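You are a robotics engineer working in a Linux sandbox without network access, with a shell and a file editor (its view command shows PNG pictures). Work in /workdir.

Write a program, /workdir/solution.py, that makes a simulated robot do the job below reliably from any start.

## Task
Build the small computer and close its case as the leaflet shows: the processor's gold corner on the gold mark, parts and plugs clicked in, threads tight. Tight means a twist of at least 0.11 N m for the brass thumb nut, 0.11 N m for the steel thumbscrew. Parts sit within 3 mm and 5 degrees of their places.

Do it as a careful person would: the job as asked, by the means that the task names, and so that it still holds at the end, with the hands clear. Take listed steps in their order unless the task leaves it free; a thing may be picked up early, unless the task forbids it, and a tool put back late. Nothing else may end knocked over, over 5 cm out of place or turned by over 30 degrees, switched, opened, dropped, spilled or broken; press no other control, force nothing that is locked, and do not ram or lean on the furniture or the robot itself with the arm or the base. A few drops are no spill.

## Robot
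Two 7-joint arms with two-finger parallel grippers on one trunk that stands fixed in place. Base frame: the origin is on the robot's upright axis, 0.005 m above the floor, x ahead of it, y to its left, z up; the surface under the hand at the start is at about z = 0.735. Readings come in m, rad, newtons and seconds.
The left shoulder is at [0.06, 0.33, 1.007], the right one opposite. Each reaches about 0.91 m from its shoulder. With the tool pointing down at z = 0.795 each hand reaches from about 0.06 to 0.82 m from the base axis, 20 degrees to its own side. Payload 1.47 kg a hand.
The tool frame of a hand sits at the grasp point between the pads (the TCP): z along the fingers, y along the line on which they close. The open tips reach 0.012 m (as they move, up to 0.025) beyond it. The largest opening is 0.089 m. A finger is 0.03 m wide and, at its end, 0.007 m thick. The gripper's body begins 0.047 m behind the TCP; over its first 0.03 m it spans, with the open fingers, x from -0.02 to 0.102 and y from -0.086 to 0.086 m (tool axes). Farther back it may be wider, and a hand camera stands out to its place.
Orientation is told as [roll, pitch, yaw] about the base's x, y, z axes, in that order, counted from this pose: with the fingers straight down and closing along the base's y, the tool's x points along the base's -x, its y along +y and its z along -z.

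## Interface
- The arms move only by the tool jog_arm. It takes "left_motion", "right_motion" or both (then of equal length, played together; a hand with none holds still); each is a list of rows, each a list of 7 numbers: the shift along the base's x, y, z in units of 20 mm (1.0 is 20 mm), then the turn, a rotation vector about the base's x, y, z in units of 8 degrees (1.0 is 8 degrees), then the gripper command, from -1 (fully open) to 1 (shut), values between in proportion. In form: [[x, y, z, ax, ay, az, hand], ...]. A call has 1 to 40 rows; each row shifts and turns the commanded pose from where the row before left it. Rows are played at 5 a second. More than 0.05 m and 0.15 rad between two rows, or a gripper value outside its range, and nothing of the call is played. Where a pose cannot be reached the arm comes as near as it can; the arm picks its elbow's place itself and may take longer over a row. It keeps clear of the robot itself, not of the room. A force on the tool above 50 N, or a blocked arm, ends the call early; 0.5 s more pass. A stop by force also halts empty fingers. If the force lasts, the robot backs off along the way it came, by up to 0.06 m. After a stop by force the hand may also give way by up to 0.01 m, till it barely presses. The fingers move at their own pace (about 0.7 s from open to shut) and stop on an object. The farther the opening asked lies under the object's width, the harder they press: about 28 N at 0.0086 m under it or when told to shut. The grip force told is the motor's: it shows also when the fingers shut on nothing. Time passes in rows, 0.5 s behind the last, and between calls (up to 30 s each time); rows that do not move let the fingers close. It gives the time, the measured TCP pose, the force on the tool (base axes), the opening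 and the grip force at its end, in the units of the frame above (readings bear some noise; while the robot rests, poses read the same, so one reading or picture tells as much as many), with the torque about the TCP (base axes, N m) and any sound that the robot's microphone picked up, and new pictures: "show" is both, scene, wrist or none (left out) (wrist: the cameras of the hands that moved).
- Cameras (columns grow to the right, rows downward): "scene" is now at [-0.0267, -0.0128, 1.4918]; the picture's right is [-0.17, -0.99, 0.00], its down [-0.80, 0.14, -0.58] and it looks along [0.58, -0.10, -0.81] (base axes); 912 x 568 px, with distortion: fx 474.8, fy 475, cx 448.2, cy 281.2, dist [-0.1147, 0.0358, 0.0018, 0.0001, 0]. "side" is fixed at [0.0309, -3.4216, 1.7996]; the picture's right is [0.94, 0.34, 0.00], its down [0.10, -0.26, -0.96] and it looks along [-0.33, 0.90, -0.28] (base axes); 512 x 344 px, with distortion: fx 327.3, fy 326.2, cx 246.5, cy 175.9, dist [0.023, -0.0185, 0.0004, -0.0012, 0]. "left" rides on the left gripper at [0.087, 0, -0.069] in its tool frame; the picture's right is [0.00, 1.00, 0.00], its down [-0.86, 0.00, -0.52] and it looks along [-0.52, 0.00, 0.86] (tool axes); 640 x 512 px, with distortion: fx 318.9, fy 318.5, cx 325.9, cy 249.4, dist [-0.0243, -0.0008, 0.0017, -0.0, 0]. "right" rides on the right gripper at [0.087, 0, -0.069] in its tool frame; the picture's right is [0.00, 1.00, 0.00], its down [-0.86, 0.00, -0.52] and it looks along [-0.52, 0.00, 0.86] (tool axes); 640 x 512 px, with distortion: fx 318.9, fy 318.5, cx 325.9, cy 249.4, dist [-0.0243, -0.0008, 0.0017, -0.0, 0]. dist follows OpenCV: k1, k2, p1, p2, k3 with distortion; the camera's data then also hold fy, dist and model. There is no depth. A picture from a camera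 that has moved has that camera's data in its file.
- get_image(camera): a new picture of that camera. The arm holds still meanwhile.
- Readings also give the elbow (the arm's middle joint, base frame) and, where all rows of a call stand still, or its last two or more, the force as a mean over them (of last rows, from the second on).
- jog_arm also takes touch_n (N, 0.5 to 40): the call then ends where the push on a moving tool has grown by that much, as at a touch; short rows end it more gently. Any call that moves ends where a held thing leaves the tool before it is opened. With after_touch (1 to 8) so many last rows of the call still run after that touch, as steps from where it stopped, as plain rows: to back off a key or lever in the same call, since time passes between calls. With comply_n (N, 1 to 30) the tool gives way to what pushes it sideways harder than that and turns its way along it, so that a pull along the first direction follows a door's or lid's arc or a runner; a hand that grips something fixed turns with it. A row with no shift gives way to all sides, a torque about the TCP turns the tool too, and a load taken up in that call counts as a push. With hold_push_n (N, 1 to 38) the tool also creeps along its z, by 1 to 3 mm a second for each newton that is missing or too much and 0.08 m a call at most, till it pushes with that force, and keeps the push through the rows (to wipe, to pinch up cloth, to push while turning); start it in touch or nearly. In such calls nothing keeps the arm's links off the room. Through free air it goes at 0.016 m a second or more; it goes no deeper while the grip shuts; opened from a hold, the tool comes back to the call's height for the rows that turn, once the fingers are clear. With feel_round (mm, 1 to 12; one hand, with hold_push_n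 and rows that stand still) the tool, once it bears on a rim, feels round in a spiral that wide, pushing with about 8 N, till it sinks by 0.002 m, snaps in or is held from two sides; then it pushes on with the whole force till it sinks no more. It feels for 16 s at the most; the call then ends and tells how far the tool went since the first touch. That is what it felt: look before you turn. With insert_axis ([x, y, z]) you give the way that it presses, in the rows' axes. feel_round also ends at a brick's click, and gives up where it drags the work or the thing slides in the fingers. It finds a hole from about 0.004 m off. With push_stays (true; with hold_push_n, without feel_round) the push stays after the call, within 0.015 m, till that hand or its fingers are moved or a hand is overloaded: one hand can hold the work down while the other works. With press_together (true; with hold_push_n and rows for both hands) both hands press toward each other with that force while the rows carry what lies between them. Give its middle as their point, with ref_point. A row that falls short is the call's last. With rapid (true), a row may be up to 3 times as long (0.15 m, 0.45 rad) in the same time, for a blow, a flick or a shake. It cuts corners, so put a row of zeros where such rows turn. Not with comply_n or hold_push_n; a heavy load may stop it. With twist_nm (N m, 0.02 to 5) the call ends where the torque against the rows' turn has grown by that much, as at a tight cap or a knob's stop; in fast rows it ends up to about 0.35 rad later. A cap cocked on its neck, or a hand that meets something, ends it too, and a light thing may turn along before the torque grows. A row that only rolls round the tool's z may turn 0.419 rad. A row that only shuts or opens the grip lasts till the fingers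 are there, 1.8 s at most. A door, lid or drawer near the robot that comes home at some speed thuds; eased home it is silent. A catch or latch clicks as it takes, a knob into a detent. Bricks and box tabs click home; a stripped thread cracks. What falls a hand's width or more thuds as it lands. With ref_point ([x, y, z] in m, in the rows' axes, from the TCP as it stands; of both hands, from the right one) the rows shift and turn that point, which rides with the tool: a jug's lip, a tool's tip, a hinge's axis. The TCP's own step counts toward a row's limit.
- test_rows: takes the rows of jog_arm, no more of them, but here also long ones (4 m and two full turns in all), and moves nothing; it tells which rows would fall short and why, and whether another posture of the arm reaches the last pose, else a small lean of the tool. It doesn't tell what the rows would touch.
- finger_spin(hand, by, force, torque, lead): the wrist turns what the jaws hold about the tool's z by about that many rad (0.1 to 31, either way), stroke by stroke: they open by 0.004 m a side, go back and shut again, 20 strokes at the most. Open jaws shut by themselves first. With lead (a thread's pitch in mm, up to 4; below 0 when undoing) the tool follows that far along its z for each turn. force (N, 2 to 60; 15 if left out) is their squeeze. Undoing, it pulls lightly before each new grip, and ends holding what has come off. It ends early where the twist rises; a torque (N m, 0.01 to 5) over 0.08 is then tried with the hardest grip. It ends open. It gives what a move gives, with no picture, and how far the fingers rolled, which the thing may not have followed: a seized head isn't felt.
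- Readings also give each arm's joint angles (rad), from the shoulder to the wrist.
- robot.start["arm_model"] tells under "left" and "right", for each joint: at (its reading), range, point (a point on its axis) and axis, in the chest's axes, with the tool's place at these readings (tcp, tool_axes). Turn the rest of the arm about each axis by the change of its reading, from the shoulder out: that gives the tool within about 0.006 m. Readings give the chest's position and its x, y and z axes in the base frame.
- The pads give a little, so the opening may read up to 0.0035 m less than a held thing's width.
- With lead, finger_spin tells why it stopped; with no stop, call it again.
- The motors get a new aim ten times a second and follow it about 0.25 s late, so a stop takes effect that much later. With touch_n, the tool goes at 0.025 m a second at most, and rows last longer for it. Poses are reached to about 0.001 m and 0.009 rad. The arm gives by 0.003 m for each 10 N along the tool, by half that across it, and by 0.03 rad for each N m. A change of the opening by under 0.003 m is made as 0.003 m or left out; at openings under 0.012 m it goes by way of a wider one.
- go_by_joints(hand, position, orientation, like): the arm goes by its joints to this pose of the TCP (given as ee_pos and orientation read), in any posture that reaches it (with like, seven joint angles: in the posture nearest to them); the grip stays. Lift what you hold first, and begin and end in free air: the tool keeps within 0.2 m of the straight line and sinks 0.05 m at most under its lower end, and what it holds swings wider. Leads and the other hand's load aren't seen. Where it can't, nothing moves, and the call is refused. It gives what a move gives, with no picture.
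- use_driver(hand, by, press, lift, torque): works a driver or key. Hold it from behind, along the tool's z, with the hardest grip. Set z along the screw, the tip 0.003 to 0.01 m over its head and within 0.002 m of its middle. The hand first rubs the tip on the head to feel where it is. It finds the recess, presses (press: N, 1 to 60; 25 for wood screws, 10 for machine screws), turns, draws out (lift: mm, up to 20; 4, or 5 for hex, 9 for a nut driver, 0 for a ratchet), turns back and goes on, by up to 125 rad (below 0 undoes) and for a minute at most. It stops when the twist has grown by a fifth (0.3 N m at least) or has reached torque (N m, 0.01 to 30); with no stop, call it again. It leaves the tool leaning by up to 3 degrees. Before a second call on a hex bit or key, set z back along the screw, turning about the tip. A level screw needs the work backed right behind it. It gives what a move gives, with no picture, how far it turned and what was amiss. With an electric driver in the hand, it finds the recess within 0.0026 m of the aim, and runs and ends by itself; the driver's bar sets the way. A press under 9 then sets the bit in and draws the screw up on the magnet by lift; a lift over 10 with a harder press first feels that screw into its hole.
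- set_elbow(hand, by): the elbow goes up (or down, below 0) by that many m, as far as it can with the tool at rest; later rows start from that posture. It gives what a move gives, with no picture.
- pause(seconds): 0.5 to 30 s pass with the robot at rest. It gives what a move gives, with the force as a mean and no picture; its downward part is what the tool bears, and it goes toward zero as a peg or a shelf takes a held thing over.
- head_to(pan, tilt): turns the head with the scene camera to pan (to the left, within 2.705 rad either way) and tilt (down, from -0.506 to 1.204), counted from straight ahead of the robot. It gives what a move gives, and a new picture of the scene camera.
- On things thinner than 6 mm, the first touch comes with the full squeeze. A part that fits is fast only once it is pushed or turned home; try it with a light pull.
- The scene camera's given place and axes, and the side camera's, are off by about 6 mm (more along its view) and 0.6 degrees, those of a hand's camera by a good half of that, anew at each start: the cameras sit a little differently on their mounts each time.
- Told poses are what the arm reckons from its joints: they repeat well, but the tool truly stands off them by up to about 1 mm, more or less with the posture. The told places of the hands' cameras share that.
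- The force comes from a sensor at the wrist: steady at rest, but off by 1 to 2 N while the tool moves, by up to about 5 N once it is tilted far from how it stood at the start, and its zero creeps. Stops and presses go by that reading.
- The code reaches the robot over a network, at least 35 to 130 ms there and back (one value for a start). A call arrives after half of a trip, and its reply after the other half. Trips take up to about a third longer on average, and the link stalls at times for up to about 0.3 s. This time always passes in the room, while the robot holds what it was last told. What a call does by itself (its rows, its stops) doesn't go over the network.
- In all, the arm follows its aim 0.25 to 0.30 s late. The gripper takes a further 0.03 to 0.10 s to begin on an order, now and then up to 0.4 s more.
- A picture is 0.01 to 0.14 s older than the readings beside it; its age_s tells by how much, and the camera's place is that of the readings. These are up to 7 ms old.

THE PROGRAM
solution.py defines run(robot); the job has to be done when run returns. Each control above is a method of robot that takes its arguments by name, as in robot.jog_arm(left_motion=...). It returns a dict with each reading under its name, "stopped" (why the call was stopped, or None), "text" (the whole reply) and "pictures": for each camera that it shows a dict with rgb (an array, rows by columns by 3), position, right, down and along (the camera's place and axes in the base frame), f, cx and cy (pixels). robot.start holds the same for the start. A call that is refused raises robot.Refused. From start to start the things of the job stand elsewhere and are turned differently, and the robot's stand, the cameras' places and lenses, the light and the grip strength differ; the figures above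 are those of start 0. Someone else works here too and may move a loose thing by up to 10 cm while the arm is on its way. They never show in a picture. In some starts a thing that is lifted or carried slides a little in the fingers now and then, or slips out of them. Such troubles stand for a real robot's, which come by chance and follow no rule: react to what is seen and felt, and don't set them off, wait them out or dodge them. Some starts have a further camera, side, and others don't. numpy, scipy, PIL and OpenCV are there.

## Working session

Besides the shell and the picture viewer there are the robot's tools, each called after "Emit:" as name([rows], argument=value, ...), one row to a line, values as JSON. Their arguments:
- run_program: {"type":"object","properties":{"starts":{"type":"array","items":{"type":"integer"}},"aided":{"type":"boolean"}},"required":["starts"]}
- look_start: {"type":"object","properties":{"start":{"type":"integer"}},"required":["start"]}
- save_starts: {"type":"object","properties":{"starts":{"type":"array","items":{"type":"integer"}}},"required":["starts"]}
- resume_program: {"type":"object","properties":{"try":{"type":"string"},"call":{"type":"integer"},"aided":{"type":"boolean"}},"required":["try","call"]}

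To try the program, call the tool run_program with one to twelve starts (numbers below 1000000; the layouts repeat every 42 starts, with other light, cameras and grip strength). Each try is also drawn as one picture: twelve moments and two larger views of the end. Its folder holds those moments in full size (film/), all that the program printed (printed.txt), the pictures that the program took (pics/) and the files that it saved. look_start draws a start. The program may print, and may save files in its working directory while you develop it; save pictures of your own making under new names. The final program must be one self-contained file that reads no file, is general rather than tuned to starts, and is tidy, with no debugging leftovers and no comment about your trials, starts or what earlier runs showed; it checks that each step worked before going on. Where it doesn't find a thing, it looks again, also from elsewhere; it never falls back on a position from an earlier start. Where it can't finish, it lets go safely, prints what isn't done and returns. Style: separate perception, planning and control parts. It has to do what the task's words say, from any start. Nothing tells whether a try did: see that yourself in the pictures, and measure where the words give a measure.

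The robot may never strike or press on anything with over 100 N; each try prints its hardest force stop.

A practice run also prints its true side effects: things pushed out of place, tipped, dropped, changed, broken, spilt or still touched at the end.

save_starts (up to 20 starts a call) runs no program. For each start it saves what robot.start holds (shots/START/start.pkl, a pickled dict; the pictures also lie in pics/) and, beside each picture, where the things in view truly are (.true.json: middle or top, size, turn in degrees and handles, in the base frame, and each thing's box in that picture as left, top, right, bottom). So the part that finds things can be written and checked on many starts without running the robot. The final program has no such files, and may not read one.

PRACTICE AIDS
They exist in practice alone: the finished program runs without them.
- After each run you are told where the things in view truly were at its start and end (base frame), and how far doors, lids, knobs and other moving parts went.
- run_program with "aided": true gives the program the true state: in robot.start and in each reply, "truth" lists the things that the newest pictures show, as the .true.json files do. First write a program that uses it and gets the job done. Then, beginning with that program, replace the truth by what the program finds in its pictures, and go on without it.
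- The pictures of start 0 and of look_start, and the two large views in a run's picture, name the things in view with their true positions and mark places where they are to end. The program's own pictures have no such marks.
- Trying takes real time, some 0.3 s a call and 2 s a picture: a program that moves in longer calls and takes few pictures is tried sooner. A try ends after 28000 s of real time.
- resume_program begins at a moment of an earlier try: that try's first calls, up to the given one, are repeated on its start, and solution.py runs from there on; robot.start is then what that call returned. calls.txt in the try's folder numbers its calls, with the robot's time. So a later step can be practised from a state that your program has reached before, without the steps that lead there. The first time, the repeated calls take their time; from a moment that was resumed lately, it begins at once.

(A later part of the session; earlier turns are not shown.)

```bash
cd /workdir && cat src/a_geometry.py src/b_solids.py src/c0_gripper.py src/c1_shapes.py
```

```text
import collections
import functools
import itertools
import warnings
from collections.abc import Callable
from dataclasses import dataclass

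import cv2
import numpy as np
from scipy import ndimage
from scipy.optimize import least_squares
from scipy.sparse.csgraph import dijkstra
from scipy.spatial.distance import cdist
from scipy.spatial.transform import Rotation

MM = 1e-3
DEG = np.pi / 180
X, Y, Z = np.eye(3)


# ======================================================================================
# Geometry: poses are 4 x 4 matrices, lengths are in metres
# ======================================================================================

def unit(v):
    return v / np.maximum(np.linalg.norm(v, axis=-1, keepdims=True), 1e-12)


def wrap(angle):
    return (angle + np.pi) % (2 * np.pi) - np.pi


def pose(rotation=None, position=(0, 0, 0)):
    T = np.eye(4)
    if rotation is not None:
        T[:3, :3] = rotation
    T[:3, 3] = position
    return T


def shift(x=0.0, y=0.0, z=0.0):
    return pose(position=(x, y, z))


def shift_mm(x=0.0, y=0.0, z=0.0):
    return shift(x * MM, y * MM, z * MM)


def turn(rotvec):
    return pose(cv2.Rodrigues(np.asarray(rotvec, float))[0])


def inverse(T):
    return pose(T[:3, :3].T, -T[:3, :3].T @ T[:3, 3])


def rigid(T):
    """The pose without the rounding errors that long chains of products gather."""
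    return pose(Rotation.from_matrix(T[:3, :3]).as_matrix(), T[:3, 3])


def apply(T, points):
    """Points moved by a pose, or by each of an array of poses."""
    return np.asarray(points) @ np.swapaxes(T[..., :3, :3], -1, -2) + (T[:3, 3] if T.ndim == 2 else T[:, None, :3, 3])


def rotvec_of(T):
    return Rotation.from_matrix(T[:3, :3]).as_rotvec()


def step_between(A, B):
    """The shift and the turn, in the base's axes, that lead from one pose to another."""
    return np.r_[B[:3, 3] - A[:3, 3], rotvec_of(B @ inverse(A))]


def stepped(T, step):
    return pose((turn(step[3:]) @ T)[:3, :3], T[:3, 3] + step[:3])


def yaw_of(T):
    return np.arctan2(T[1, 0], T[0, 0])


def flat_pose(x, y, z, yaw):
    return shift(x, y, z) @ turn(Z * yaw)


def halfway(A, B):
    return pose((A @ turn(rotvec_of(inverse(A) @ B) / 2))[:3, :3], (A[:3, 3] + B[:3, 3]) / 2)


def gap(A, B):
    """Distance and angle between two poses."""
    return np.linalg.norm(A[:3, 3] - B[:3, 3]), np.linalg.norm(rotvec_of(inverse(A) @ B))


def axis_rotations(axis, angles):
    """One rotation matrix about the axis for each angle."""
    K = np.cross(np.eye(3), axis)
    angles = np.asarray(angles)[..., None, None]
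    return np.eye(3) + np.sin(angles) * K + (1 - np.cos(angles)) * (K @ K)


def angle_about(axis, a, b):
    """The angle about the axis that turns a toward b."""
    return np.arctan2(np.cross(a, b) @ axis, np.sum(a * b, -1) - (a @ axis) * (b @ axis))


def facing(along, toward, position=(0, 0, 0)):
    """The pose whose z is `along` and whose x leans to `toward`."""
    z = unit(np.asarray(along, float))
    y = unit(np.cross(z, toward))
    return pose(np.array([np.cross(y, z), y, z]).T, position)


def bearing(azimuth, tilt=90):
    """The direction that leans from straight up toward an azimuth, both in degrees."""
    return (turn(Z * azimuth * DEG) @ turn(Y * tilt * DEG))[:3, 2]
@dataclass
class Solid:
    """A box, or a cylinder along its own z. Only sharp ones are fitted; only hard ones collide."""
    T: np.ndarray
    half: np.ndarray
    colour: tuple
    round: bool = False
    sharp: bool = True
    hard: bool = True


def span(middle, size):
    return middle - size / 2, middle + size / 2


def box(x, y, z, colour, **flags):
    """A box from its extents in mm; a single number is a size about zero."""
    low, high = np.array([span(0, e) if np.isscalar(e) else sorted(e) for e in (x, y, z)]).T * MM
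    return [Solid(shift(*(low + high) / 2), (high - low) / 2, colour, **flags)]


def rod(x, y, z, diameter, colour, **flags):
    return box(span(x, diameter), span(y, diameter), z, colour, round=True, **flags)


def well(x, y, z, wall, colour, **flags):
    """Four walls round an opening."""
    wide = (y[0] - wall, y[1] + wall)
    return (box((x[0] - wall, x[0]), wide, z, colour, **flags) + box((x[1], x[1] + wall), wide, z, colour, **flags)
            + box(x, (wide[0], y[0]), z, colour, **flags) + box(x, (y[1], wide[1]), z, colour, **flags))


def moved(T, solids):
    return [Solid(T @ s.T, s.half, s.colour, s.round, s.sharp, s.hard) for s in solids]


class Shape:
    """A set of solids, held as arrays for casting rays and measuring clearances."""
    FIELDS = ("T", "half", "colour", "round", "sharp", "hard")
    CORNERS = np.array(list(itertools.product((-1, 1), repeat=3)))

    def __init__(self, T, half, colour, is_round, sharp, hard):
        self.T, self.half, self.colour, self.round, self.sharp, self.hard = T, half, colour, is_round, sharp, hard
        self.R, self.centre, self.radius = T[:, :3, :3], T[:, :3, 3], np.linalg.norm(half, axis=1)

    @classmethod
    def of(cls, *groups):
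        return cls(*(np.array([getattr(s, name) for group in groups for s in group]) for name in cls.FIELDS))

    @classmethod
    def join(cls, shapes):
        return cls(*(np.concatenate([getattr(s, name) for s in shapes]) for name in cls.FIELDS))

    def __len__(self):
        return len(self.T)

    def __getitem__(self, which):
        return Shape(*(getattr(self, name)[which] for name in self.FIELDS))

    def at(self, T):
        return Shape(T @ self.T, self.half, self.colour, self.round, self.sharp, self.hard)

    def corners(self):
        return (np.einsum("nij,nkj->nki", self.R, self.half[:, None] * self.CORNERS) + self.centre[:, None]).reshape(-1, 3)

    def inner_points(self, count):
        """Points scattered through the solids, and the solid of each."""
        random, volume = np.random.default_rng(0), np.prod(self.half + MM, 1)
        solids = random.choice(len(self), count, p=volume / volume.sum())
        offsets = self.half[solids] * random.uniform(-0.8, 0.8, (count, 3))
        return self.centre[solids] + np.einsum("nij,nj->ni", self.R[solids], offsets), solids

    def bounds(self):
        """The one box, along the frame's axes, that holds all the solids."""
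        corners = self.corners() / MM
        return Shape.of(box(*zip(corners.min(0), corners.max(0)), self.colour[0], sharp=False))

    def distance(self, points):
        """How far each point is from the nearest solid, taken as a box."""
        beyond = np.array([np.abs(points @ axis - np.sum(self.centre.T * axis, 0)) - half for axis, half in zip(self.R.T, self.half.T)])
        return (np.sqrt(np.sum(np.maximum(beyond, 0) ** 2, 0)) + np.minimum(beyond.max(0), 0)).min(-1)

    def cast(self, origin, rays):
        """For each unit ray: the distance to the first solid, its index (-1: none) and the normal there."""
        toward = self.centre - origin
        beyond = np.sum(toward ** 2, 1) - self.radius ** 2
        ray, solid = np.nonzero(rays @ toward.T >= np.where(beyond > 0, np.sqrt(np.abs(beyond)), -np.inf))
        start, half, is_round = -np.einsum("nji,nj->ni", self.R, toward)[solid], self.half[solid], self.round[solid]
        way = np.einsum("nji,nj->ni", self.R[solid], rays[ray]) + 1e-12
        middle, extent = -start / way, half / np.abs(way)
        o, d = start[is_round, :2], way[is_round, :2]
        speed = np.sum(d * d, 1)
        nearest = -np.sum(o * d, 1) / speed
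        chord = nearest ** 2 - (np.sum(o * o, 1) - half[is_round, 0] ** 2) / speed
        middle[is_round, :2] = nearest[:, None]
        extent[is_round, :2] = (np.sign(chord) * np.sqrt(np.abs(chord)))[:, None]
        enter = middle - extent
        near = enter.max(1)
        hits = np.flatnonzero((near < (middle + extent).min(1)) & (near > 0))
        hits = hits[np.argsort(-near[hits])]
        first = np.full(len(rays), -1)
        first[ray[hits]] = hits
        found = first >= 0
        first = first[found]
        face = enter[first].argmax(1)
        local = -np.sign(way[first]) * np.eye(3)[face]
        curved = is_round[first] & (face < 2)
        local[curved] = unit((start[first] + way[first] * near[first, None]) * (1, 1, 0))[curved]
        distance, index, normal = np.full(len(rays), np.inf), np.full(len(rays), -1), np.zeros((len(rays), 3))
        distance[found], index[found] = near[first], solid[first]
        normal[found] = np.einsum("nij,nj->ni", self.R[solid[first]], local)
        return distance, index, normal

    def outline(self, eye, spacing):
        """Points on the edges of the sharp solids, spaced by an angle from the eye: place, tangent, solid."""
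        points, tangents, owners = [], [], []
        for i in np.flatnonzero(self.sharp):
            half, seen_from = self.half[i], self.R[i].T @ (eye - self.centre[i])
            step = spacing * max(np.linalg.norm(seen_from), 0.08)
            along = [(np.arange(n) + 0.5) / n * 2 - 1 if n else np.zeros(0) for n in (2 * half / step + 0.3).astype(int)]
            if self.round[i]:
                angles = np.linspace(0, 2 * np.pi, max(8, int(2 * np.pi * half[0] / step)), endpoint=False)
                grazing = np.arctan2(seen_from[1], seen_from[0]) \
                    + np.array([-1, 1]) * np.arccos(min(1, half[0] / (np.hypot(*seen_from[:2]) + 1e-9)))
                a = np.r_[angles, angles, np.repeat(grazing, len(along[2]))]
                p = np.c_[np.cos(a), np.sin(a), np.r_[np.repeat((-1, 1), len(angles)), along[2], along[2]]]
                t = np.where((np.abs(p[:, 2:]) == 1), p[:, [1, 0, 2]] * (-1, 1, 0), Z)
            else:
                axis = np.repeat(np.arange(3), [4 * len(a) for a in along])
                p = np.c_[np.repeat(np.concatenate(along), 4), np.tile(self.CORNERS[:4, 1:], (len(axis) // 4, 1))]
                p, t = np.take_along_axis(p, (np.arange(3) - axis[:, None]) % 3, 1), np.eye(3)[axis]
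            points.append((p * half) @ self.R[i].T + self.centre[i])
            tangents.append(t @ self.R[i].T)
            owners.append(np.full(len(p), i))
        return np.concatenate(points), np.concatenate(tangents), np.concatenate(owners)

    def clearance(self, other, enough=0.03):
        """A lower bound of the distance to another shape (below 0: they overlap), by separating axes."""
        offset = np.einsum("bji,abj->abi", other.R, self.centre[:, None] - other.centre)
        rough = np.linalg.norm(np.maximum(np.abs(offset) - other.half, 0), axis=2) - self.radius[:, None]
        a, b = np.nonzero((rough < enough) & self.hard[:, None] & other.hard)
        if not len(a):
            return enough
        A, B = self.R[a].transpose(0, 2, 1), other.R[b].transpose(0, 2, 1)
        axes = np.concatenate([A, B, unit(np.cross(A[:, :, None], B[:, None]).reshape(-1, 9, 3) + 1e-7)], 1)

        def extent(R, half, is_round):
            parts = np.abs(axes @ R) * half[:, None]
            return np.where(is_round[:, None], np.hypot(parts[..., 0], parts[..., 1]), parts[..., :2].sum(2)) + parts[..., 2]

        apart = np.abs(np.einsum("nki,ni->nk", axes, self.centre[a] - other.centre[b])) \
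            - extent(self.R[a], self.half[a], self.round[a]) - extent(other.R[b], other.half[b], other.round[b])
        return min(enough, apart.max(1).min())
BLACK, DARK, GREY, STEEL, WHITE = (22, 22, 22), (48, 48, 50), (135, 138, 148), (150, 150, 145), (215, 212, 200)
BOARD_GREEN, CARD_GREEN, RED, BLUE = (25, 70, 38), (30, 100, 50), (175, 35, 32), (45, 90, 175)
BRASS, ORANGE, BENCH_BLUE, ZINC = (175, 130, 45), (180, 100, 40), (125, 170, 205), (105, 108, 105)

NICKEL, COPPER = (150, 142, 125), (105, 60, 20)
WIDEST = 0.0888
CAMERA_ON_TOOL = facing((-0.517, 0, 0.856), Y, (0.087, 0, -0.069))


def strut(a, b, thickness, width):
    """A link of the gripper between two points (y, z) in mm."""
    a, b = np.array(a), np.array(b)
    link = box(width, np.linalg.norm(b - a) + 0.8 * thickness, thickness, DARK, sharp=False)
    return moved(shift_mm(0, *(a + b) / 2) @ turn(X * np.arctan2(*(b - a)[::-1])), link)


def tip_reach(opening):
    """How far the finger tips stand beyond the TCP: they swing on links 55 mm long."""
    return np.sqrt(0.055 ** 2 - (opening / 2 - 0.009) ** 2) - 0.0299


@functools.lru_cache(200)
def gripper_shape(opening):
    """The hand in its tool frame; the two pads come first."""
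    h, t = opening / 2 / MM, tip_reach(opening) / MM
    pivot, knuckle, elbow = (h + 9.5, t - 45), (h + 26, t - 60), (48 + h - h * h / 170, -42 - 0.2 * h - h * h / 125)
    finger = (box(31, (h, h + 6.8), (t - 39, t), DARK, sharp=False)
              + box(17, (h + 6, h + 13), (t - 42, t - 6), DARK, sharp=False)
              + strut(pivot, knuckle, 14, 17) + strut(knuckle, elbow, 12, 14) + strut(pivot, (20, -76), 13, 27))
    body = (box((-24, 31), 102, (-77, -48), WHITE, sharp=False) + box(98, 106, (-150, -77), WHITE, sharp=False)
            + rod(0, 0, (-250, -150), 90, WHITE, sharp=False))
    camera = box(29, 30, 29, DARK, sharp=False) + box((-70, 0), 14, 14, DARK, sharp=False)
    fingers = [solid for pair in zip(finger, moved(turn(Z * np.pi), finger)) for solid in pair]
    return Shape.of(fingers, body, moved(shift_mm(94, 0, -82) @ turn(Y * -31 * DEG), camera))
def spot(x, y, z, diameter, colour=BLACK):
    """A hole or print on a level face."""
    return rod(x, y, (z, z + 0.05), diameter, colour, hard=False)


def thumb_head(bottom, shoulder, top, colour):
    """The round head of a nut or screw, which is chamfered above its shoulder."""
    return rod(0, 0, (bottom, shoulder), 18, colour) + rod(0, 0, (shoulder, top), 16.4, colour, hard=False)


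def case_shape():
    """The open case with its board: x toward the rear wall, y to the left, z up from the bench."""
    frame = (box((-116, 119), (-172, 176), (0, 5), DARK, sharp=False) + box((115, 117), (-168, 172), (5, 122), GREY)
             + box((-113, -111), (-168, 172), (5, 28), GREY) + box((-111, 115), (170, 172), (5, 28), GREY)
             + box((-111, 115), (-168, -166), (5, 28), GREY) + box((-10, 115), (-162.9, -82.1), (5, SUPPLY_TOP), STEEL)
             + well(span(100, 26), span(28, 61), (46, 74), 1.9, BLACK))
    for x, y in SCREW_PLACES:
        frame += box((96, 115), span(y, 16), (111, 122), GREY) + spot(x, y, 122, 4.6)
    for x, y in BAY_PLACES:
        frame += well(span(x, 8.6), span(y, 71.6), (5, 48), 1.7, ZINC)
    for x in (53.3, -21.2):
        frame += box(span(x, 12), (-81.5, -68.5), (5, 25.4), BLACK, sharp=False)
    for y in (146.5, 106.5):
        frame += box((106, 115), span(y, 15), (16, 24), GREY)
    board = box((-102, 110), (-61, 164.8), (14.4, BOARD_TOP), BOARD_GREEN) + box(span(-3, 48), span(54, 48), (16, 21.7), WHITE)
    for k, side in itertools.product(range(4), (-1, 1)):
        lug = box((20.6, 23.8), span(side * 16.5, 7), (21.7, 25.7), WHITE, sharp=False)
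        board += moved(shift_mm(-3, 54) @ turn(Z * k * np.pi / 2), lug)
    for x, y in STUD_PLACES:
        board += rod(x, y, (16, 28), 9, STEEL) + rod(x, y, (28, 40.6), 4, STEEL)
    for x in np.linspace(-28, 26, 7):
        board += rod(x, 94, (16, 23.4), 6.1, STEEL)
    for y in (2, -22):
        board += box(span(-3, 138.4), span(y, 6.5), (16, 22), BLACK)
        board += box(span(-70, 8), span(y, 6.4), (22, 33.3), WHITE) + box(span(64, 8), span(y, 6.4), (22, 33.3), WHITE)
    for y, top in (((50, 68), 42.5), ((28, 44), 33.4), ((6, 22), 44.3), ((-32, -2), 29.3)):
        board += box((86, 115), y, (16, top), STEEL)
    board += (well(span(-60, 32.8), span(130, 32.8), (16, 20.3), 1.9, BLACK) + box(span(-60, 22), span(130, 22), (16, 17), STEEL)
              + well(span(-85.8, 3.8), span(77, 20.8), (16, 23.7), 1.6, BLACK)
              + well(span(22, 50.8), span(-49, 9.8), (16, 23.4), 1.7, WHITE) + well(span(-60, 14.6), span(-50, 5.4), (16, 23), 1.5, RED)
              + well(span(60, 36.4), span(151, 3), (16, 24.3), 2.2, WHITE) + well(span(60, 22.4), span(111, 3), (16, 24.3), 2.2, WHITE))
    return Shape.of(frame, board)


def tray_shape():
    """The tray, from the middle of the processor's stand; its block has holes for nuts and screws."""
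    return Shape.of(box(44, (-277, 33), (0, 4), GREY), box(30, (-272, -97), (4, TRAY_TOP), GREY), box(29, 29, (4, 16), GREY),
                    well(span(0, 4), span(-57, 21), (4, 13.5), 2.8, GREY),
                    *(spot(0, y, TRAY_TOP, 9) for y in NUT_HOLES), *(spot(0, y, TRAY_TOP, 4.2) for y in SCREW_HOLES))


def card_rack_shape():
    solids = box(152, (-92, 86), (0, 4), GREY)
    for y in (63, 25):
        solids += box(100, span(y, 8), (4, 9), GREY, sharp=False)
    for y in (-14, -60):
        solids += box((-54, 48), span(y, 8), (4, 13), GREY, sharp=False) + box((-54, -45), span(y, 8), (4, 25), GREY, sharp=False)
    return Shape.of(solids)


def card_shape(colour, port_colour, tab):
    return Shape.of(box((-51.5, 50.6), 1.6, (8.5, 64.3), colour), box(span(-2, tab), 1.6, (0, 8.5), BRASS, sharp=False),
                    box((50.6, 51.6), (-16, 2), (8, 76), STEEL), box((32.6, 50.6), (-13.8, -0.8), (16, 56), port_colour),
                    box(span(-13.5, 16.2), (-2.3, -0.8), span(38, 16), BLACK))


def fan_shape():
    """The case fan, upright, with the struts of its hub toward +x."""
    face = spot(0, 0, 12.5, 56.6, (40, 65, 100)) + rod(0, 0, (12.5, 12.6), 25.2, WHITE, hard=False)
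    for x, y in itertools.product((-25, 25), repeat=2):
        face += spot(x, y, 12.5, 4.1, DARK)
    struts = box(57, 3.4, (12.5, 12.6), WHITE, hard=False) + box(3.4, 57, (12.5, 12.6), WHITE, hard=False)
    return Shape.of(box(25, 60, (0, 60), WHITE), moved(shift_mm(z=30) @ turn(Y * np.pi / 2), face + struts),
                    moved(shift_mm(z=30) @ turn(Y * -np.pi / 2), face))


def hood_shapes():
    """The hood, which is open below and at the rear, and its bulk."""
    handle = box(span(-10, 17.4), 109, (140, 151.5), (70, 68, 62))
    for y in (-49, 49):
        handle += box(span(-10, 17.4), span(y, 11), (118.3, 140), (70, 68, 62))
    sheets = (box(235.7, 345.6, (107, 118.3), DARK) + box((-117.85, -116.3), 342.6, (0, 107), DARK)
              + box(235.7, (171.3, 172.8), (0, 107), DARK) + box(235.7, (-172.8, -171.3), (0, 107), DARK)
              + spot(102, 78, 118.3, 6) + spot(102, -78, 118.3, 6))
    vents = [spot(x, y, 118.3, 5) for x in np.linspace(-64, 44, 13) for y in np.linspace(88, 142, 7)]
    return Shape.of(sheets, handle, *vents), Shape.of(box(236, 346, (0, 118.3), DARK), handle)


STUD_PLACES, SCREW_PLACES = ((41, 54), (-47, 54)), ((104, 80), (104, -76))
BAY_PLACES = ((-32.1, -122.8), (-62.1, -122.8), (-92.1, -122.8))
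BOARD_TOP, SUPPLY_TOP, TRAY_TOP, NUT_HOLES, SCREW_HOLES = 16, 45.3, 17, (-117, -162), (-207, -252)

CASE, TRAY, CARD_RACK, FAN = case_shape(), tray_shape(), card_rack_shape(), fan_shape()
HOOD, HOOD_BULK = hood_shapes()
CASE_BULK = Shape.of(box(235, (-172, 175), (0, 50), GREY), box((83, 117), (-168, 172), (0, 122), GREY),
                     box((-40, 83), (-165, -50), (0, 85), GREY))
BENCH = Shape.of(box((0, 710), (-1247, 0), (-30, 0), BENCH_BLUE))
WALLS = Shape.of(box(4000, (22, 500), (-700, 1500), WHITE), box((720, 1200), 4000, (-700, 1500), WHITE))
TRUNK = Shape.of(box((-100, 200), 940, (700, 745), DARK), box((-160, 0), 150, (700, 1560), DARK))
LEAFLET = Shape.of(moved(turn(Y * 30 * DEG), box((0, 2), 420, (0, 297), WHITE)),
                   *(box((x, 150), 420, (0, 1.7 * x), GREY, sharp=False) for x in (25, 60, 100)))
FLOOR = Shape.of(box(9000, 9000, (-20, 0), (150, 140, 115), sharp=False))
DISK_RACK = Shape.of(box(116, 90, (0, 4), GREY), *(well(span(x, 8), span(0, 71.2), (4, 29.4), 2.7, GREY) for x in (-40, 0, 40)))
PROCESSOR = Shape.of(box(40, 40, (0, 1.9), CARD_GREEN), box(37, 37, (1.9, 4.8), (185, 182, 185)))
COOLER = Shape.of(box(58, 57, (3, 25.5), ZINC), box(58, 58, (25.5, 39.8), BLACK), box(36, 36, (0, 3), ORANGE, sharp=False),
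                  box(106, 16, (1.5, 3.2), STEEL), spot(44, 0, 3.2, 5), spot(-44, 0, 3.2, 5), spot(0, 0, 39.8, 22, DARK))
HEAT_SINK = Shape.of(box(32, 32, (0, 4), COPPER), *(box(32, span(y, 1.4), (4, 19.7), COPPER) for y in np.linspace(-15.3, 15.3, 8)))
NUT = Shape.of(rod(0, 0, (0, 38.6), 8, BRASS), thumb_head(38.6, 48, 48.8, BRASS))
SCREW = Shape.of(rod(0, 0, (0, 8.3), 3.5, NICKEL), rod(0, 0, (8.3, 12), 10.5, NICKEL), thumb_head(12, 21.5, 22, NICKEL))
CELL = Shape.of(moved(shift_mm(z=10) @ turn(Y * np.pi / 2), rod(0, 0, 3.2, 20, STEEL)))
MEMORY = Shape.of(box(133, 1.4, (0, 31.5), BOARD_GREEN), box(124, 6.8, (8, 34), BLUE))
SOUND_CARD, NETWORK_CARD = card_shape((140, 35, 35), BLACK, 21), card_shape(CARD_GREEN, STEEL, 35)
DISK = Shape.of(box(7, 70, (0, 100), DARK), box(7.1, 60, (19.8, 95.5), (175, 172, 165), hard=False))
POWER_PLUG = Shape.of(box(50, 9.2, (0, 7.2), BLACK), box(52, 10.6, (7.2, 29.3), DARK), rod(0, 0, (29.3, 37), 6.8, DARK))
DATA_PLUG = Shape.of(box(14, 4.9, (0, 7.2), BLACK), box(15.7, 7.6, (7.2, 29.3), RED), rod(0, 0, (29.3, 34.5), 6, RED))
```

```bash
cd /workdir && cat src/c2_parts.py src/d_vision.py
```

```text
@dataclass(eq=False)
class Grip:
    """A pose of the tool in a part's frame, the part's width between the pads, and the side that the tool slants in from."""
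    T: np.ndarray
    width: float
    cost: float = 0.0
    slant: tuple = (0, 0, 0)

    def backed(self, distance):
        return shift(*distance * unit(self.slant - self.T[:3, 2])) @ self.T


@dataclass(eq=False)
class Thing:
    name: str
    shape: Shape
    tilts: tuple = ((0, 0),)     # for each face that it can lie on: the degrees by which it is tipped about x, then y
    twins: tuple = (np.eye(4),)  # the turns that leave it looking the same
    T: np.ndarray = None

    def __post_init__(self):
        self.bounds = self.shape.bounds()
        hard = HOOD_BULK if self.shape is HOOD else self.shape[self.shape.hard]
        self.bulk = hard if len(hard) < 5 else self.bounds
        self.middle, self.size = self.bounds.centre[0], self.bounds.radius[0]
        self.rests = [self.tipped(*tilt) for tilt in self.tilts]
        self.misses = []  # the poses at which the fingers did not get hold of it

    @property
    def placed(self):
        return self.shape.at(self.T)

    @property
    def centre(self):
        return apply(self.T, self.middle)

    def tipped(self, about_x, about_y):
        """The pose in which it touches a level, with its middle over the origin."""
        T = turn(Y * about_y * DEG) @ turn(X * about_x * DEG) @ shift(*-self.middle)
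        return shift(z=-self.shape.at(T).corners()[:, 2].min()) @ T

    def slant(self, T, poses):
        """By how much a pose is tipped against the nearest of some others."""
        return np.arccos(min(1, np.max(np.array(poses)[:, 2, :3] @ np.array(self.twins)[:, :3, :3] @ T[2, :3])))

    def leanings(self):
        """A spread of the poses that it can take only by leaning on something."""
        poses = list(self.rests)
        for T in itertools.starmap(self.tipped, itertools.product(range(0, 180, 10), range(0, 360, 10))):
            if self.slant(T, poses) > 26 * DEG:
                poses.append(T)
        return poses[len(self.rests):]


@dataclass(eq=False)
class Part(Thing):
    seat: np.ndarray = None      # where it belongs, in the case's frame
    depth: float = 0.0           # how far above its seat it meets the rim
    standoff: float = 0.0        # how far in front of its seat it is brought down, to keep off the rear wall
    drop: float = 0.0            # how far above its seat the fingers may have to let it go
    rest: float = 0.0            # how far above its seat it rests until it is clicked in or screwed down
    most: float = 42             # the hardest push that is tried for its click, in newtons
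    pitch: float = 0.0           # of its thread, in mm
    grips: tuple = ()            # grips that can seat it
    spare_grips: tuple = ()      # grips that can only lift it
    presses: tuple = ()          # ways of setting the finger tips on its top
    home: tuple = None           # the name of the thing that holds it, and its pose there
    origin: tuple = None         # the home that it was taken from, and may have slipped back into
    berth: np.ndarray = None     # for a plug on its lead: where it can lie, in the case's frame
    meeting: np.ndarray = None   # for a plug: where it changes hands, in the case's frame
    detour: tuple = None         # for a plug: by how many mm its way bends, to clear the case and keep the lead slack
    astray: bool = False         # whether it has left the place where it was last seen
    evidence: tuple = 0          # how much speaks for each of the ways round that only its markings tell apart
    engaged: bool = False        # whether it was found to be on its thread already
    attempts: int = 0
    seated: bool = False

    @property
    def clicks(self):
        return self.rest > 0 and not self.pitch


def pinch(tips, along, closing, width, cost=0.0, slant=(0, 0, 0)):
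    """The two grips, one for each side of the camera, that put the finger tips at a point (mm)."""
    tcp = np.array(tips) * MM - along * tip_reach(width * MM)
    return [Grip(facing(along, side * np.cross(closing, along), tcp), width * MM, cost, slant) for side in (1, -1)]


def top_pinch(tips, closing, width, slant=(0, 0, 0)):
    """Grips from straight above, and leaning ones that let the arm reach further."""
    ways = [(-Z, 0)] + [(unit(side * np.cross(closing, Z) - Z), 0.4) for side in (-0.4, 0.4)]
    return [grip for along, cost in ways for grip in pinch(tips + (8 + 3 * cost) * Z + 8 * along, along, closing, width, cost, slant)]


def turns(count, axis=Z, height=0):
    return [shift_mm(z=height) @ turn(axis * 2 * np.pi * k / count) @ shift_mm(z=-height) for k in range(count)]


def plug(name, shape, socket, berth, meeting, detour, **ways_to_hold):
    """A plug that lies on the power supply; the places are in mm."""
    berth = shift_mm(*berth) @ turn(X * -90 * DEG)
    return Part(name, shape, ((90, 0), (-90, 0)), seat=shift_mm(*socket, 17.3), depth=9.4 * MM, rest=3.7 * MM,
                home=("case", berth), berth=berth, meeting=shift_mm(*meeting) @ turn(X * -55 * DEG), detour=detour, **ways_to_hold)


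FAN_TURNS = [face @ side for face in turns(2) for side in turns(4, X, 30)]
CELL_TURNS = [face @ side for face in turns(2) for side in turns(12, X, 10)]


def parts_in_order():
    """The parts in the order of the leaflet."""
    upright, overturned, on_sides = (0, 0), (180, 0), ((90, 0), (-90, 0))
    processor = Part("processor", PROCESSOR, (upright, overturned), seat=shift_mm(-2.8, 54, 21.7), depth=3.2 * MM, drop=4 * MM,
                     grips=pinch((0, 0, 1.1), -Z, Y, 38) + pinch((0, 0, 1.1), -Z, X, 38) + pinch((11, 0, 6.2), -bearing(180, 20), Y, 38, 3)
                     + [grip for z in (2, 3.5) for azimuth in (45, 135) for grip in pinch((0, 0, z), -Z, bearing(azimuth), 55.5, z)],
                     home=("tray", shift_mm(z=16)))
    cooler = Part("cooler", COOLER, (upright, overturned, (90, 0)), seat=shift_mm(-3, 53.8, 27), depth=12.2 * MM, twins=turns(2),
                  grips=top_pinch(24 * Z, Y, 58) + pinch((0, 0, 24), -Z, X, 58, 0.3))
    nuts = [Part(f"{name} thumb nut", NUT, ((0, 82.7), overturned), seat=shift_mm(x, y, 29.7), depth=10.9 * MM, rest=5 * MM, pitch=0.7,
                 twins=turns(12), grips=pinch((0, 0, 39.5), -Z, Y, 18) + pinch((6.5, 0, 43), -bearing(180, 15), Y, 18, 1),
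                 spare_grips=pinch((3, 0, 18), X, Y, 8) + pinch((2.5, 0, 2), bearing(0, 97.3), Y, 8, 0.3) + pinch((5, 0, 52), X, Y, 18, 0.3))
            for name, (x, y) in zip(("rear", "front"), STUD_PLACES)]
    cell = Part("clock cell", CELL, ((0, 90),), seat=shift_mm(-86, 77, 15.5), depth=8.2 * MM, rest=3.5 * MM, most=27, twins=turns(2),
                grips=pinch((0, 0, 11.5), -Z, X, 3.2) + pinch((0, 0, 15), -Z, X, 3.2, 1),
                spare_grips=pinch((1.6, 0, -2), X, Y, 20, 1), home=("tray", shift_mm(0, -57, 4)))
    sink = Part("heat sink", HEAT_SINK, (upright, overturned, (90, 0), (0, 90)), seat=shift_mm(-60, 130, 17), depth=3.3 * MM, rest=1.5 * MM,
                twins=turns(2), presses=pinch((0, 0, 19.7), -Z, X, 0),
                grips=[grip for aside in (0, 12) for way in (Y, X) for grip in pinch(8 * Z + aside * np.cross(way, Z), -Z, way, 32, aside / 6)])
    memory = [Part(f"{name} memory module", MEMORY, (*on_sides, overturned), seat=shift_mm(-2.9, y + 0.25, 15.3), depth=18.2 * MM, rest=3.7 * MM,
                   grips=top_pinch(19 * Z, Y, 6.8), presses=pinch((0, 0, 34), -Z, X, 0) + pinch((0, 0, 34), -Z, Y, 0),
                   home=("card holder", shift_mm(0, place, 4.5)), evidence=(30, 0, 0, 0))
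              for name, y, place in (("left", 2, 25), ("right", -22, 63))]
    cards = [Part(name, shape, ((90, -8.7), (-90, -0.7), (0, 90)), seat=shift_mm(62, y, 16), depth=8.3 * MM, rest=1.5 * MM,
                  grips=[grip for x, z, lean in ((-2, 48, 0), (0, 49, 14), (2, 50, 25))
                         for grip in pinch((x, 0, z), -bearing(180, lean), Y, 1.6, lean / 10)],
                  spare_grips=pinch((-30, 0, 30), X, Y, 1.6, 0.5), standoff=10 * MM,
                  presses=pinch((-2, 0, 64.3), -Z, X, 0), home=("card holder", shift_mm(0, place, 4.5)))
             for name, shape, y, place in (("sound card", SOUND_CARD, 111, -60), ("network card", NETWORK_CARD, 151, -14))]
    fan = Part("case fan", FAN, ((0, -90), upright), seat=shift_mm(99.7, 28, 50), depth=24 * MM, rest=1.5 * MM, standoff=8 * MM,
               grips=[grip for x, z, lean in ((-13, 45, 5), (-11, 43, 17), (-9, 42, 30))
                      for grip in pinch((x, 0, z), -bearing(180, lean), Y, 60, lean / 60)],
               spare_grips=[Grip(way @ grip.T, grip.width) for way in FAN_TURNS for grip in pinch((-2, 0, 24), -X, Y, 60)],
               presses=pinch((-4, 0, 60), -Z, Y, 0) + pinch((-3, 0, 61), -bearing(180, 10), X, 0))
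    plugs = [plug("data plug", DATA_PLUG, (-60, -50), (6.5, -159, 49.3), (-54, -115, 67), (12, 0, 1),
                  grips=top_pinch((-10, 0, 19), Y, 8.3, -0.7 * X),
                  spare_grips=pinch((0, 2.2, 0), Y, X, 15.7) + pinch((0, -0.8, 2), Y, X, 15.7, 4)),
             plug("power plug", POWER_PLUG, (22.2, -48.6), (57, -159, 50.7), (20, -115, 62), (2, 0, 7),
                  grips=top_pinch((-4, 0, 14.5), Y, 10.6, -0.7 * X)[:2] + top_pinch((-4, 0, 17), Y, 10.6, -0.7 * X)[2:],
                  spare_grips=pinch((31, 3.3, 14.6), Y, Z, 29.3) + pinch((33, 1.8, 14.6), unit(Y + 0.14 * X), Z, 29.3, 2.5))]
    disks = [Part(f"{name} disk", DISK, ((0, 90),), seat=shift_mm(x, y, 11.8), depth=36.2 * MM, rest=1.5 * MM, twins=turns(2),
                  grips=top_pinch(78 * Z, X, 7), presses=pinch((0, 0, 100), -Z, Y, 0), home=("disk holder", shift_mm(place, 0, 5)))
             for name, (x, y), place in zip(("rear", "middle", "front"), BAY_PLACES, (-40, 0, 40))]
    hood = Part("hood", HOOD, seat=shift_mm(2, 2, 5), depth=118 * MM, grips=top_pinch((-10, 0, 128), X, 17.4))
    screws = [Part(f"{name} thumbscrew", SCREW, ((0, 90), (0, 59), overturned), seat=shift_mm(x, y, 115), depth=8.3 * MM, rest=3.9 * MM,
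                   pitch=0.8, twins=turns(12),
                   grips=[grip for x, z, lean, cost in ((0, 13.5, 0, 0), (0, 17.3, 0, 0.2), (0, 18.5, 0, 0.8), (6.5, 18, 26, 1), (6.5, 20.5, 26, 1.5))
                          for grip in pinch((x, 0, z), -bearing(180, lean), Y, 18, cost)],
                   spare_grips=pinch((6, 0, 0.3), X, Y, 18) + pinch((4, 0, 26), X, Y, 18) + pinch((0, 0, 7), Z, Y, 3.5)
                   + pinch((4, 0, -8.7), X, Y, 3.5) + pinch((10, 0, 20), bearing(0, 121), Y, 18))
              for name, (x, y) in zip(("left", "right"), SCREW_PLACES)]
    return [processor, cooler, *nuts, cell, sink, *memory, *cards, fan, *plugs, *disks, hood, *screws]
# ======================================================================================
# Perception: pictures, and fitting shapes to the edges in them
# ======================================================================================

LUMA = np.array([0.3, 0.5, 0.2], np.float32)


class View:
    """A picture of a hand's camera. `mount` is that camera's calibrated error, shared by its views."""

    def __init__(self, picture, mount, blinds, joints=None):
        self.rgb = np.ascontiguousarray(picture["rgb"], np.uint8)
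        axes = np.array([picture["right"], picture["down"], picture["along"]]).T
        self.told = pose(Rotation.from_matrix(axes).as_matrix(), picture["position"])
        self.K = np.array([[picture["f"], 0, picture["cx"]], [0, picture.get("fy", picture["f"]), picture["cy"]], [0, 0, 1]])
        self.dist = np.array(picture.get("dist", np.zeros(5)), float)
        self.mount, self.blinds, self.joints = mount, blinds, joints
        self.touch = None  # where the finger tips were, if they touched the board meanwhile

    @classmethod
    def imagined(cls, T):
        """A blank view from a camera pose, for telling what would be in sight."""
        blank = dict(zip(("right", "down", "along", "position"), T[:3].T), rgb=np.zeros((512, 640, 3), np.uint8), f=320, cx=320, cy=256)
        return cls(blank, np.eye(4), FLOOR[:0])

    @property
    def T(self):
        return self.told @ self.mount

    @property
    def eye(self):
        return self.T[:3, 3]

    def correct(self, change):
        self.told, self.blinds = change @ self.told, self.blinds.at(change)

    def project(self, points):
        local = apply(inverse(self.T), points)
        x, y = np.moveaxis(np.clip(local[..., :2] / np.maximum(local[..., 2:], 1e-4), -1.6, 1.6), -1, 0)
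        k1, k2, p1, p2 = self.dist[:4]
        r2 = x * x + y * y
        bulge = 1 + k1 * r2 + k2 * r2 * r2
        return np.stack([self.K[0, 0] * (x * bulge + 2 * p1 * x * y + p2 * (r2 + 2 * x * x)) + self.K[0, 2],
                         self.K[1, 1] * (y * bulge + p1 * (r2 + 2 * y * y) + 2 * p2 * x * y) + self.K[1, 2]], -1)

    def shows(self, pixels, border=3):
        return np.all((pixels >= border) & (pixels < np.array(self.rgb.shape[1::-1]) - 1 - border), -1)

    def sample(self, pixels):
        """Colours at a two-dimensional array of pixels."""
        low, high = np.maximum(pixels.min((0, 1)) - 3, 0).astype(int), (pixels.max((0, 1)) + 4).astype(int)
        smooth = cv2.GaussianBlur(self.rgb[low[1]:high[1], low[0]:high[0]].astype(np.float32), (0, 0), 0.6)
        return cv2.remap(smooth, (pixels - low).astype(np.float32), None, cv2.INTER_LINEAR, borderMode=cv2.BORDER_REPLICATE)


class Edges:
    """The edges of a placed shape that one view shows, with the change of colour expected across each."""
    STEP = 0.5

    def __init__(self, view, shape, scenery, spacing):
        eye, focal = view.eye, view.K[0, 0]
        points, tangents, owners = shape.outline(eye, spacing / focal)
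        keep = view.shows(view.project(points)) & (np.abs(np.sum(unit(points - eye) * tangents, 1)) < 0.95)
        points, tangents, owners = points[keep], tangents[keep], owners[keep]
        depth = np.linalg.norm(points - eye, axis=1)
        rays = unit(points - eye)
        across = unit(np.cross(rays, tangents))
        world = Shape.join([shape, scenery, view.blinds])
        distance, index, normal = (a.reshape(2, len(points), *a.shape[1:]) for a in
                                   world.cast(eye, np.concatenate([rays + s * across / focal for s in (-0.2, 0.2)])))
        colour = world.colour[index] * (0.62 + 0.38 * normal[..., 2:])
        contrast = 2 * (colour[1] - colour[0]) / (colour.sum(0) + 40) * (index.min(0) >= 0)[:, None]
        keep = ((distance.min(0) > depth * (1 - 3 / focal)) & (index == owners).any(0)
                & ((np.abs(contrast).max(1) > 0.15) | (np.sum(normal[0] * normal[1], 1) < 0.5)))
        self.view, self.points, self.owners, self.contrast = view, points[keep], owners[keep], contrast[keep]
        self.mirroring = np.all(world.colour[self.owners] == NICKEL, 1) & (depth[keep] < 0.17)  # it may mirror the dark hand
        self.inward = np.diff((index[:, keep] < len(shape)).astype(int), axis=0)[0]
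        self.pixels = view.project(self.points)
        self.along = unit(view.project(self.points + tangents[keep] * 1e-4) - self.pixels)
        self.normal = self.along[:, ::-1] * (1, -1)
        gain = np.sum((view.project(self.points + across[keep] * 1e-4) - self.pixels) * self.normal, 1) / 1e-4
        self.normal *= np.sign(gain)[:, None]
        self.pull = across[keep] * np.abs(gain)[:, None]
        self.weight = np.clip(np.abs(self.contrast).max(1) / 0.6, 0.35, 1)

    def jacobian(self, T):
        """Pixels that each edge moves across itself for a shift and turn of the shape in its own frame."""
        pull = self.pull @ T[:3, :3]
        return np.c_[pull, np.cross(apply(inverse(T), self.points), pull)]

    def response(self, reach):
        """How much the picture looks like each edge at offsets of up to `reach` pixels across it."""
        count = int(reach / self.STEP) + 1
        if not len(self.points):
            return np.zeros((0, 2 * count - 1), np.float32)
        line = self.pixels[:, None] + self.normal[:, None] * (np.arange(-count, count + 1) * self.STEP)[:, None]
        profile = self.view.sample(np.concatenate([line + s * self.along[:, None] for s in (-1, 0, 1)], 1))
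        profile = profile.reshape(len(line), 3, -1, 3).mean(1)
        slope = (profile[:, 2:] - profile[:, :-2]) / (profile.mean(1, keepdims=True) + 20)
        light, expected = slope @ LUMA, self.contrast @ LUMA
        sure = (np.abs(expected) > 0.55) & ~self.mirroring
        light = np.where(sure[:, None], np.maximum(light * np.sign(expected)[:, None], 0), 0.7 * np.abs(light))
        tint = self.contrast - self.contrast.mean(1, keepdims=True)
        tint /= np.maximum(np.linalg.norm(tint, axis=1, keepdims=True), 0.25)
        return np.maximum(light + np.einsum("nsc,nc->ns", slope, tint), 0).astype(np.float32)


def twisted(T, twist):
    return rigid(T @ pose(turn(twist[3:])[:3, :3], twist[:3]))


def twist_between(A, B):
    D = inverse(A) @ B
    return np.r_[D[:3, 3], rotvec_of(D)]


def freedom(T, shifts, turns, frame=None):
    """How far a pose may be off (mm along, degrees about a frame's axes), as twists in its own frame."""
    local = inverse(T) @ (shift(*T[:3, 3]) if frame is None else frame)
    axes, origin = local[:3, :3].T, local[:3, 3]
    twists = np.block([[axes, np.zeros((3, 3))], [np.cross(origin, axes), axes]])
    sizes = np.r_[np.broadcast_to(shifts, 3) * MM, np.broadcast_to(turns, 3) * DEG]
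    return (twists * sizes[:, None])[sizes > 0]


def peaks(response):
    """Offsets (pixels) and strengths (0 to 1) of the local maxima in rows of edge responses."""
    before, here, after = response[:, :-2], response[:, 1:-1], response[:, 2:]
    is_peak = (here > before) & (here >= after)
    nudge = np.clip((after - before) / (2 * np.maximum(2 * here - before - after, 1e-6)), -0.5, 0.5)
    offsets = (np.arange(here.shape[1]) - here.shape[1] // 2 + nudge) * Edges.STEP
    return offsets, is_peak * here ** 2 / (here ** 2 + 0.05 ** 2)


@dataclass
class Fit:
    """A fitted pose; support is the share of the expected edges that the pictures show in place."""
    T: np.ndarray
    support: float = 0.0
    count: int = 0
    covariance: np.ndarray = None
    colour: float = 0.0
    presence: float = 0.0
    doubts: int = 0

    @property
    def merit(self):
        return self.support * (0.3 + self.colour) * (1 + 0.7 * self.presence) * min(1, self.count / 80) * 0.85 ** self.doubts


def search_edges(edges, T, free, tries):
    """The offsets (in units of the freedom, up to two) at which the edges best meet the pictures."""
    J = np.concatenate([e.jacobian(T) for e in edges]) @ free.T
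    weight = np.concatenate([e.weight for e in edges])
    sway = np.sqrt(np.mean(J ** 2, 0))
    reach = float(np.clip(2.2 * np.linalg.norm(J, axis=1).max(), 4, 45))
    response = np.concatenate([e.response(reach) for e in edges])
    thin = slice(None, None, 1 + len(J) // 400)
    J, weight, response = J[thin].astype(np.float32), weight[thin].astype(np.float32), response[thin]
    response = response / (response + 0.08)
    response -= 0.6 * ndimage.uniform_filter1d(response, 17, axis=1)
    rows, random = np.arange(len(J)) * response.shape[1], np.random.default_rng(0)
    offsets = np.vstack([np.zeros(len(free)), random.uniform(-2, 2, (2500, len(free)))])
    mesh = (np.prod(np.maximum(4 * sway, 1)) / len(offsets)) ** (1 / max(1, np.sum(4 * sway > 1)))
    for blur in (max(mesh, 1), max(mesh / 2, 0.7), max(mesh / 4, 0.4)):
        table = ndimage.maximum_filter1d(response, 1 + 2 * int(blur), axis=1).ravel()
        cells = np.clip(offsets.astype(np.float32) @ J.T / Edges.STEP + response.shape[1] / 2, 0, response.shape[1] - 1)
        ranked, best = offsets[np.argsort(-(table[cells.astype(np.int32) + rows] @ weight))[:200]], []
        while len(ranked) and len(best) < 6:
            best.append(ranked[0])
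            ranked = ranked[np.linalg.norm((ranked - ranked[0]) * sway, axis=1) > max(1.2, blur)]
        scatter = random.normal(size=(150 * len(best), len(free))) * np.minimum(0.7 * blur / (sway + 1e-6), 0.7)
        offsets = np.vstack([best, np.clip(np.repeat(best, 150, 0) + scatter, -2.3, 2.3)])
    return best[:tries]


def settle_edges(edges, T, free, offset, reach):
    """Robust least squares from an offset: the step to take, the support and the step's covariance."""
    J = np.concatenate([e.jacobian(T) for e in edges]) @ free.T
    weight = np.concatenate([e.weight for e in edges])
    places, strength = peaks(np.concatenate([e.response(reach) for e in edges]))
    step, rows = np.zeros(len(free)), np.arange(len(J))
    for width in np.geomspace(reach / 2.5, 0.6, 6):
        pull = strength / (1 + ((places - (J @ step)[:, None]) / width) ** 2) ** 2
        nearest = pull.argmax(1)
        weighted = J.T * (pull[rows, nearest] * weight) * 2
        information = weighted @ J + np.eye(len(free))
        step = np.linalg.solve(information, weighted @ places[rows, nearest] - offset)
    met = strength * np.exp(-((places - (J @ step)[:, None]) / 0.9) ** 4)
    return step, met.max(1) @ weight / weight.sum(), np.linalg.inv(information)


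def fit_shape(shape, guess, free, views, scenery, spacing=4.0, tries=1):
    """The pose near a guess, within the given freedom, at which the shape's edges meet the pictures."""
    def edges_at(offset):
        T = twisted(guess, offset @ free)
        edges = [Edges(view, shape.at(T), scenery, spacing) for view in views]
        return T, edges, sum(len(e.points) for e in edges)

    best = Fit(guess)
    T, edges, count = edges_at(np.zeros(len(free)))
    if count < 10:
        return best
    for offset in search_edges(edges, T, free, tries) if tries else [np.zeros(len(free))]:
        for reach in (5, 3):
            T, edges, count = edges_at(offset)
            if count < 10:
                break
            step, support, covariance = settle_edges(edges, T, free, offset, reach)
            offset = offset + step
        else:
            if support > best.support:
                best = Fit(twisted(guess, offset @ free), support, count, free.T @ covariance @ free)
    return best
```

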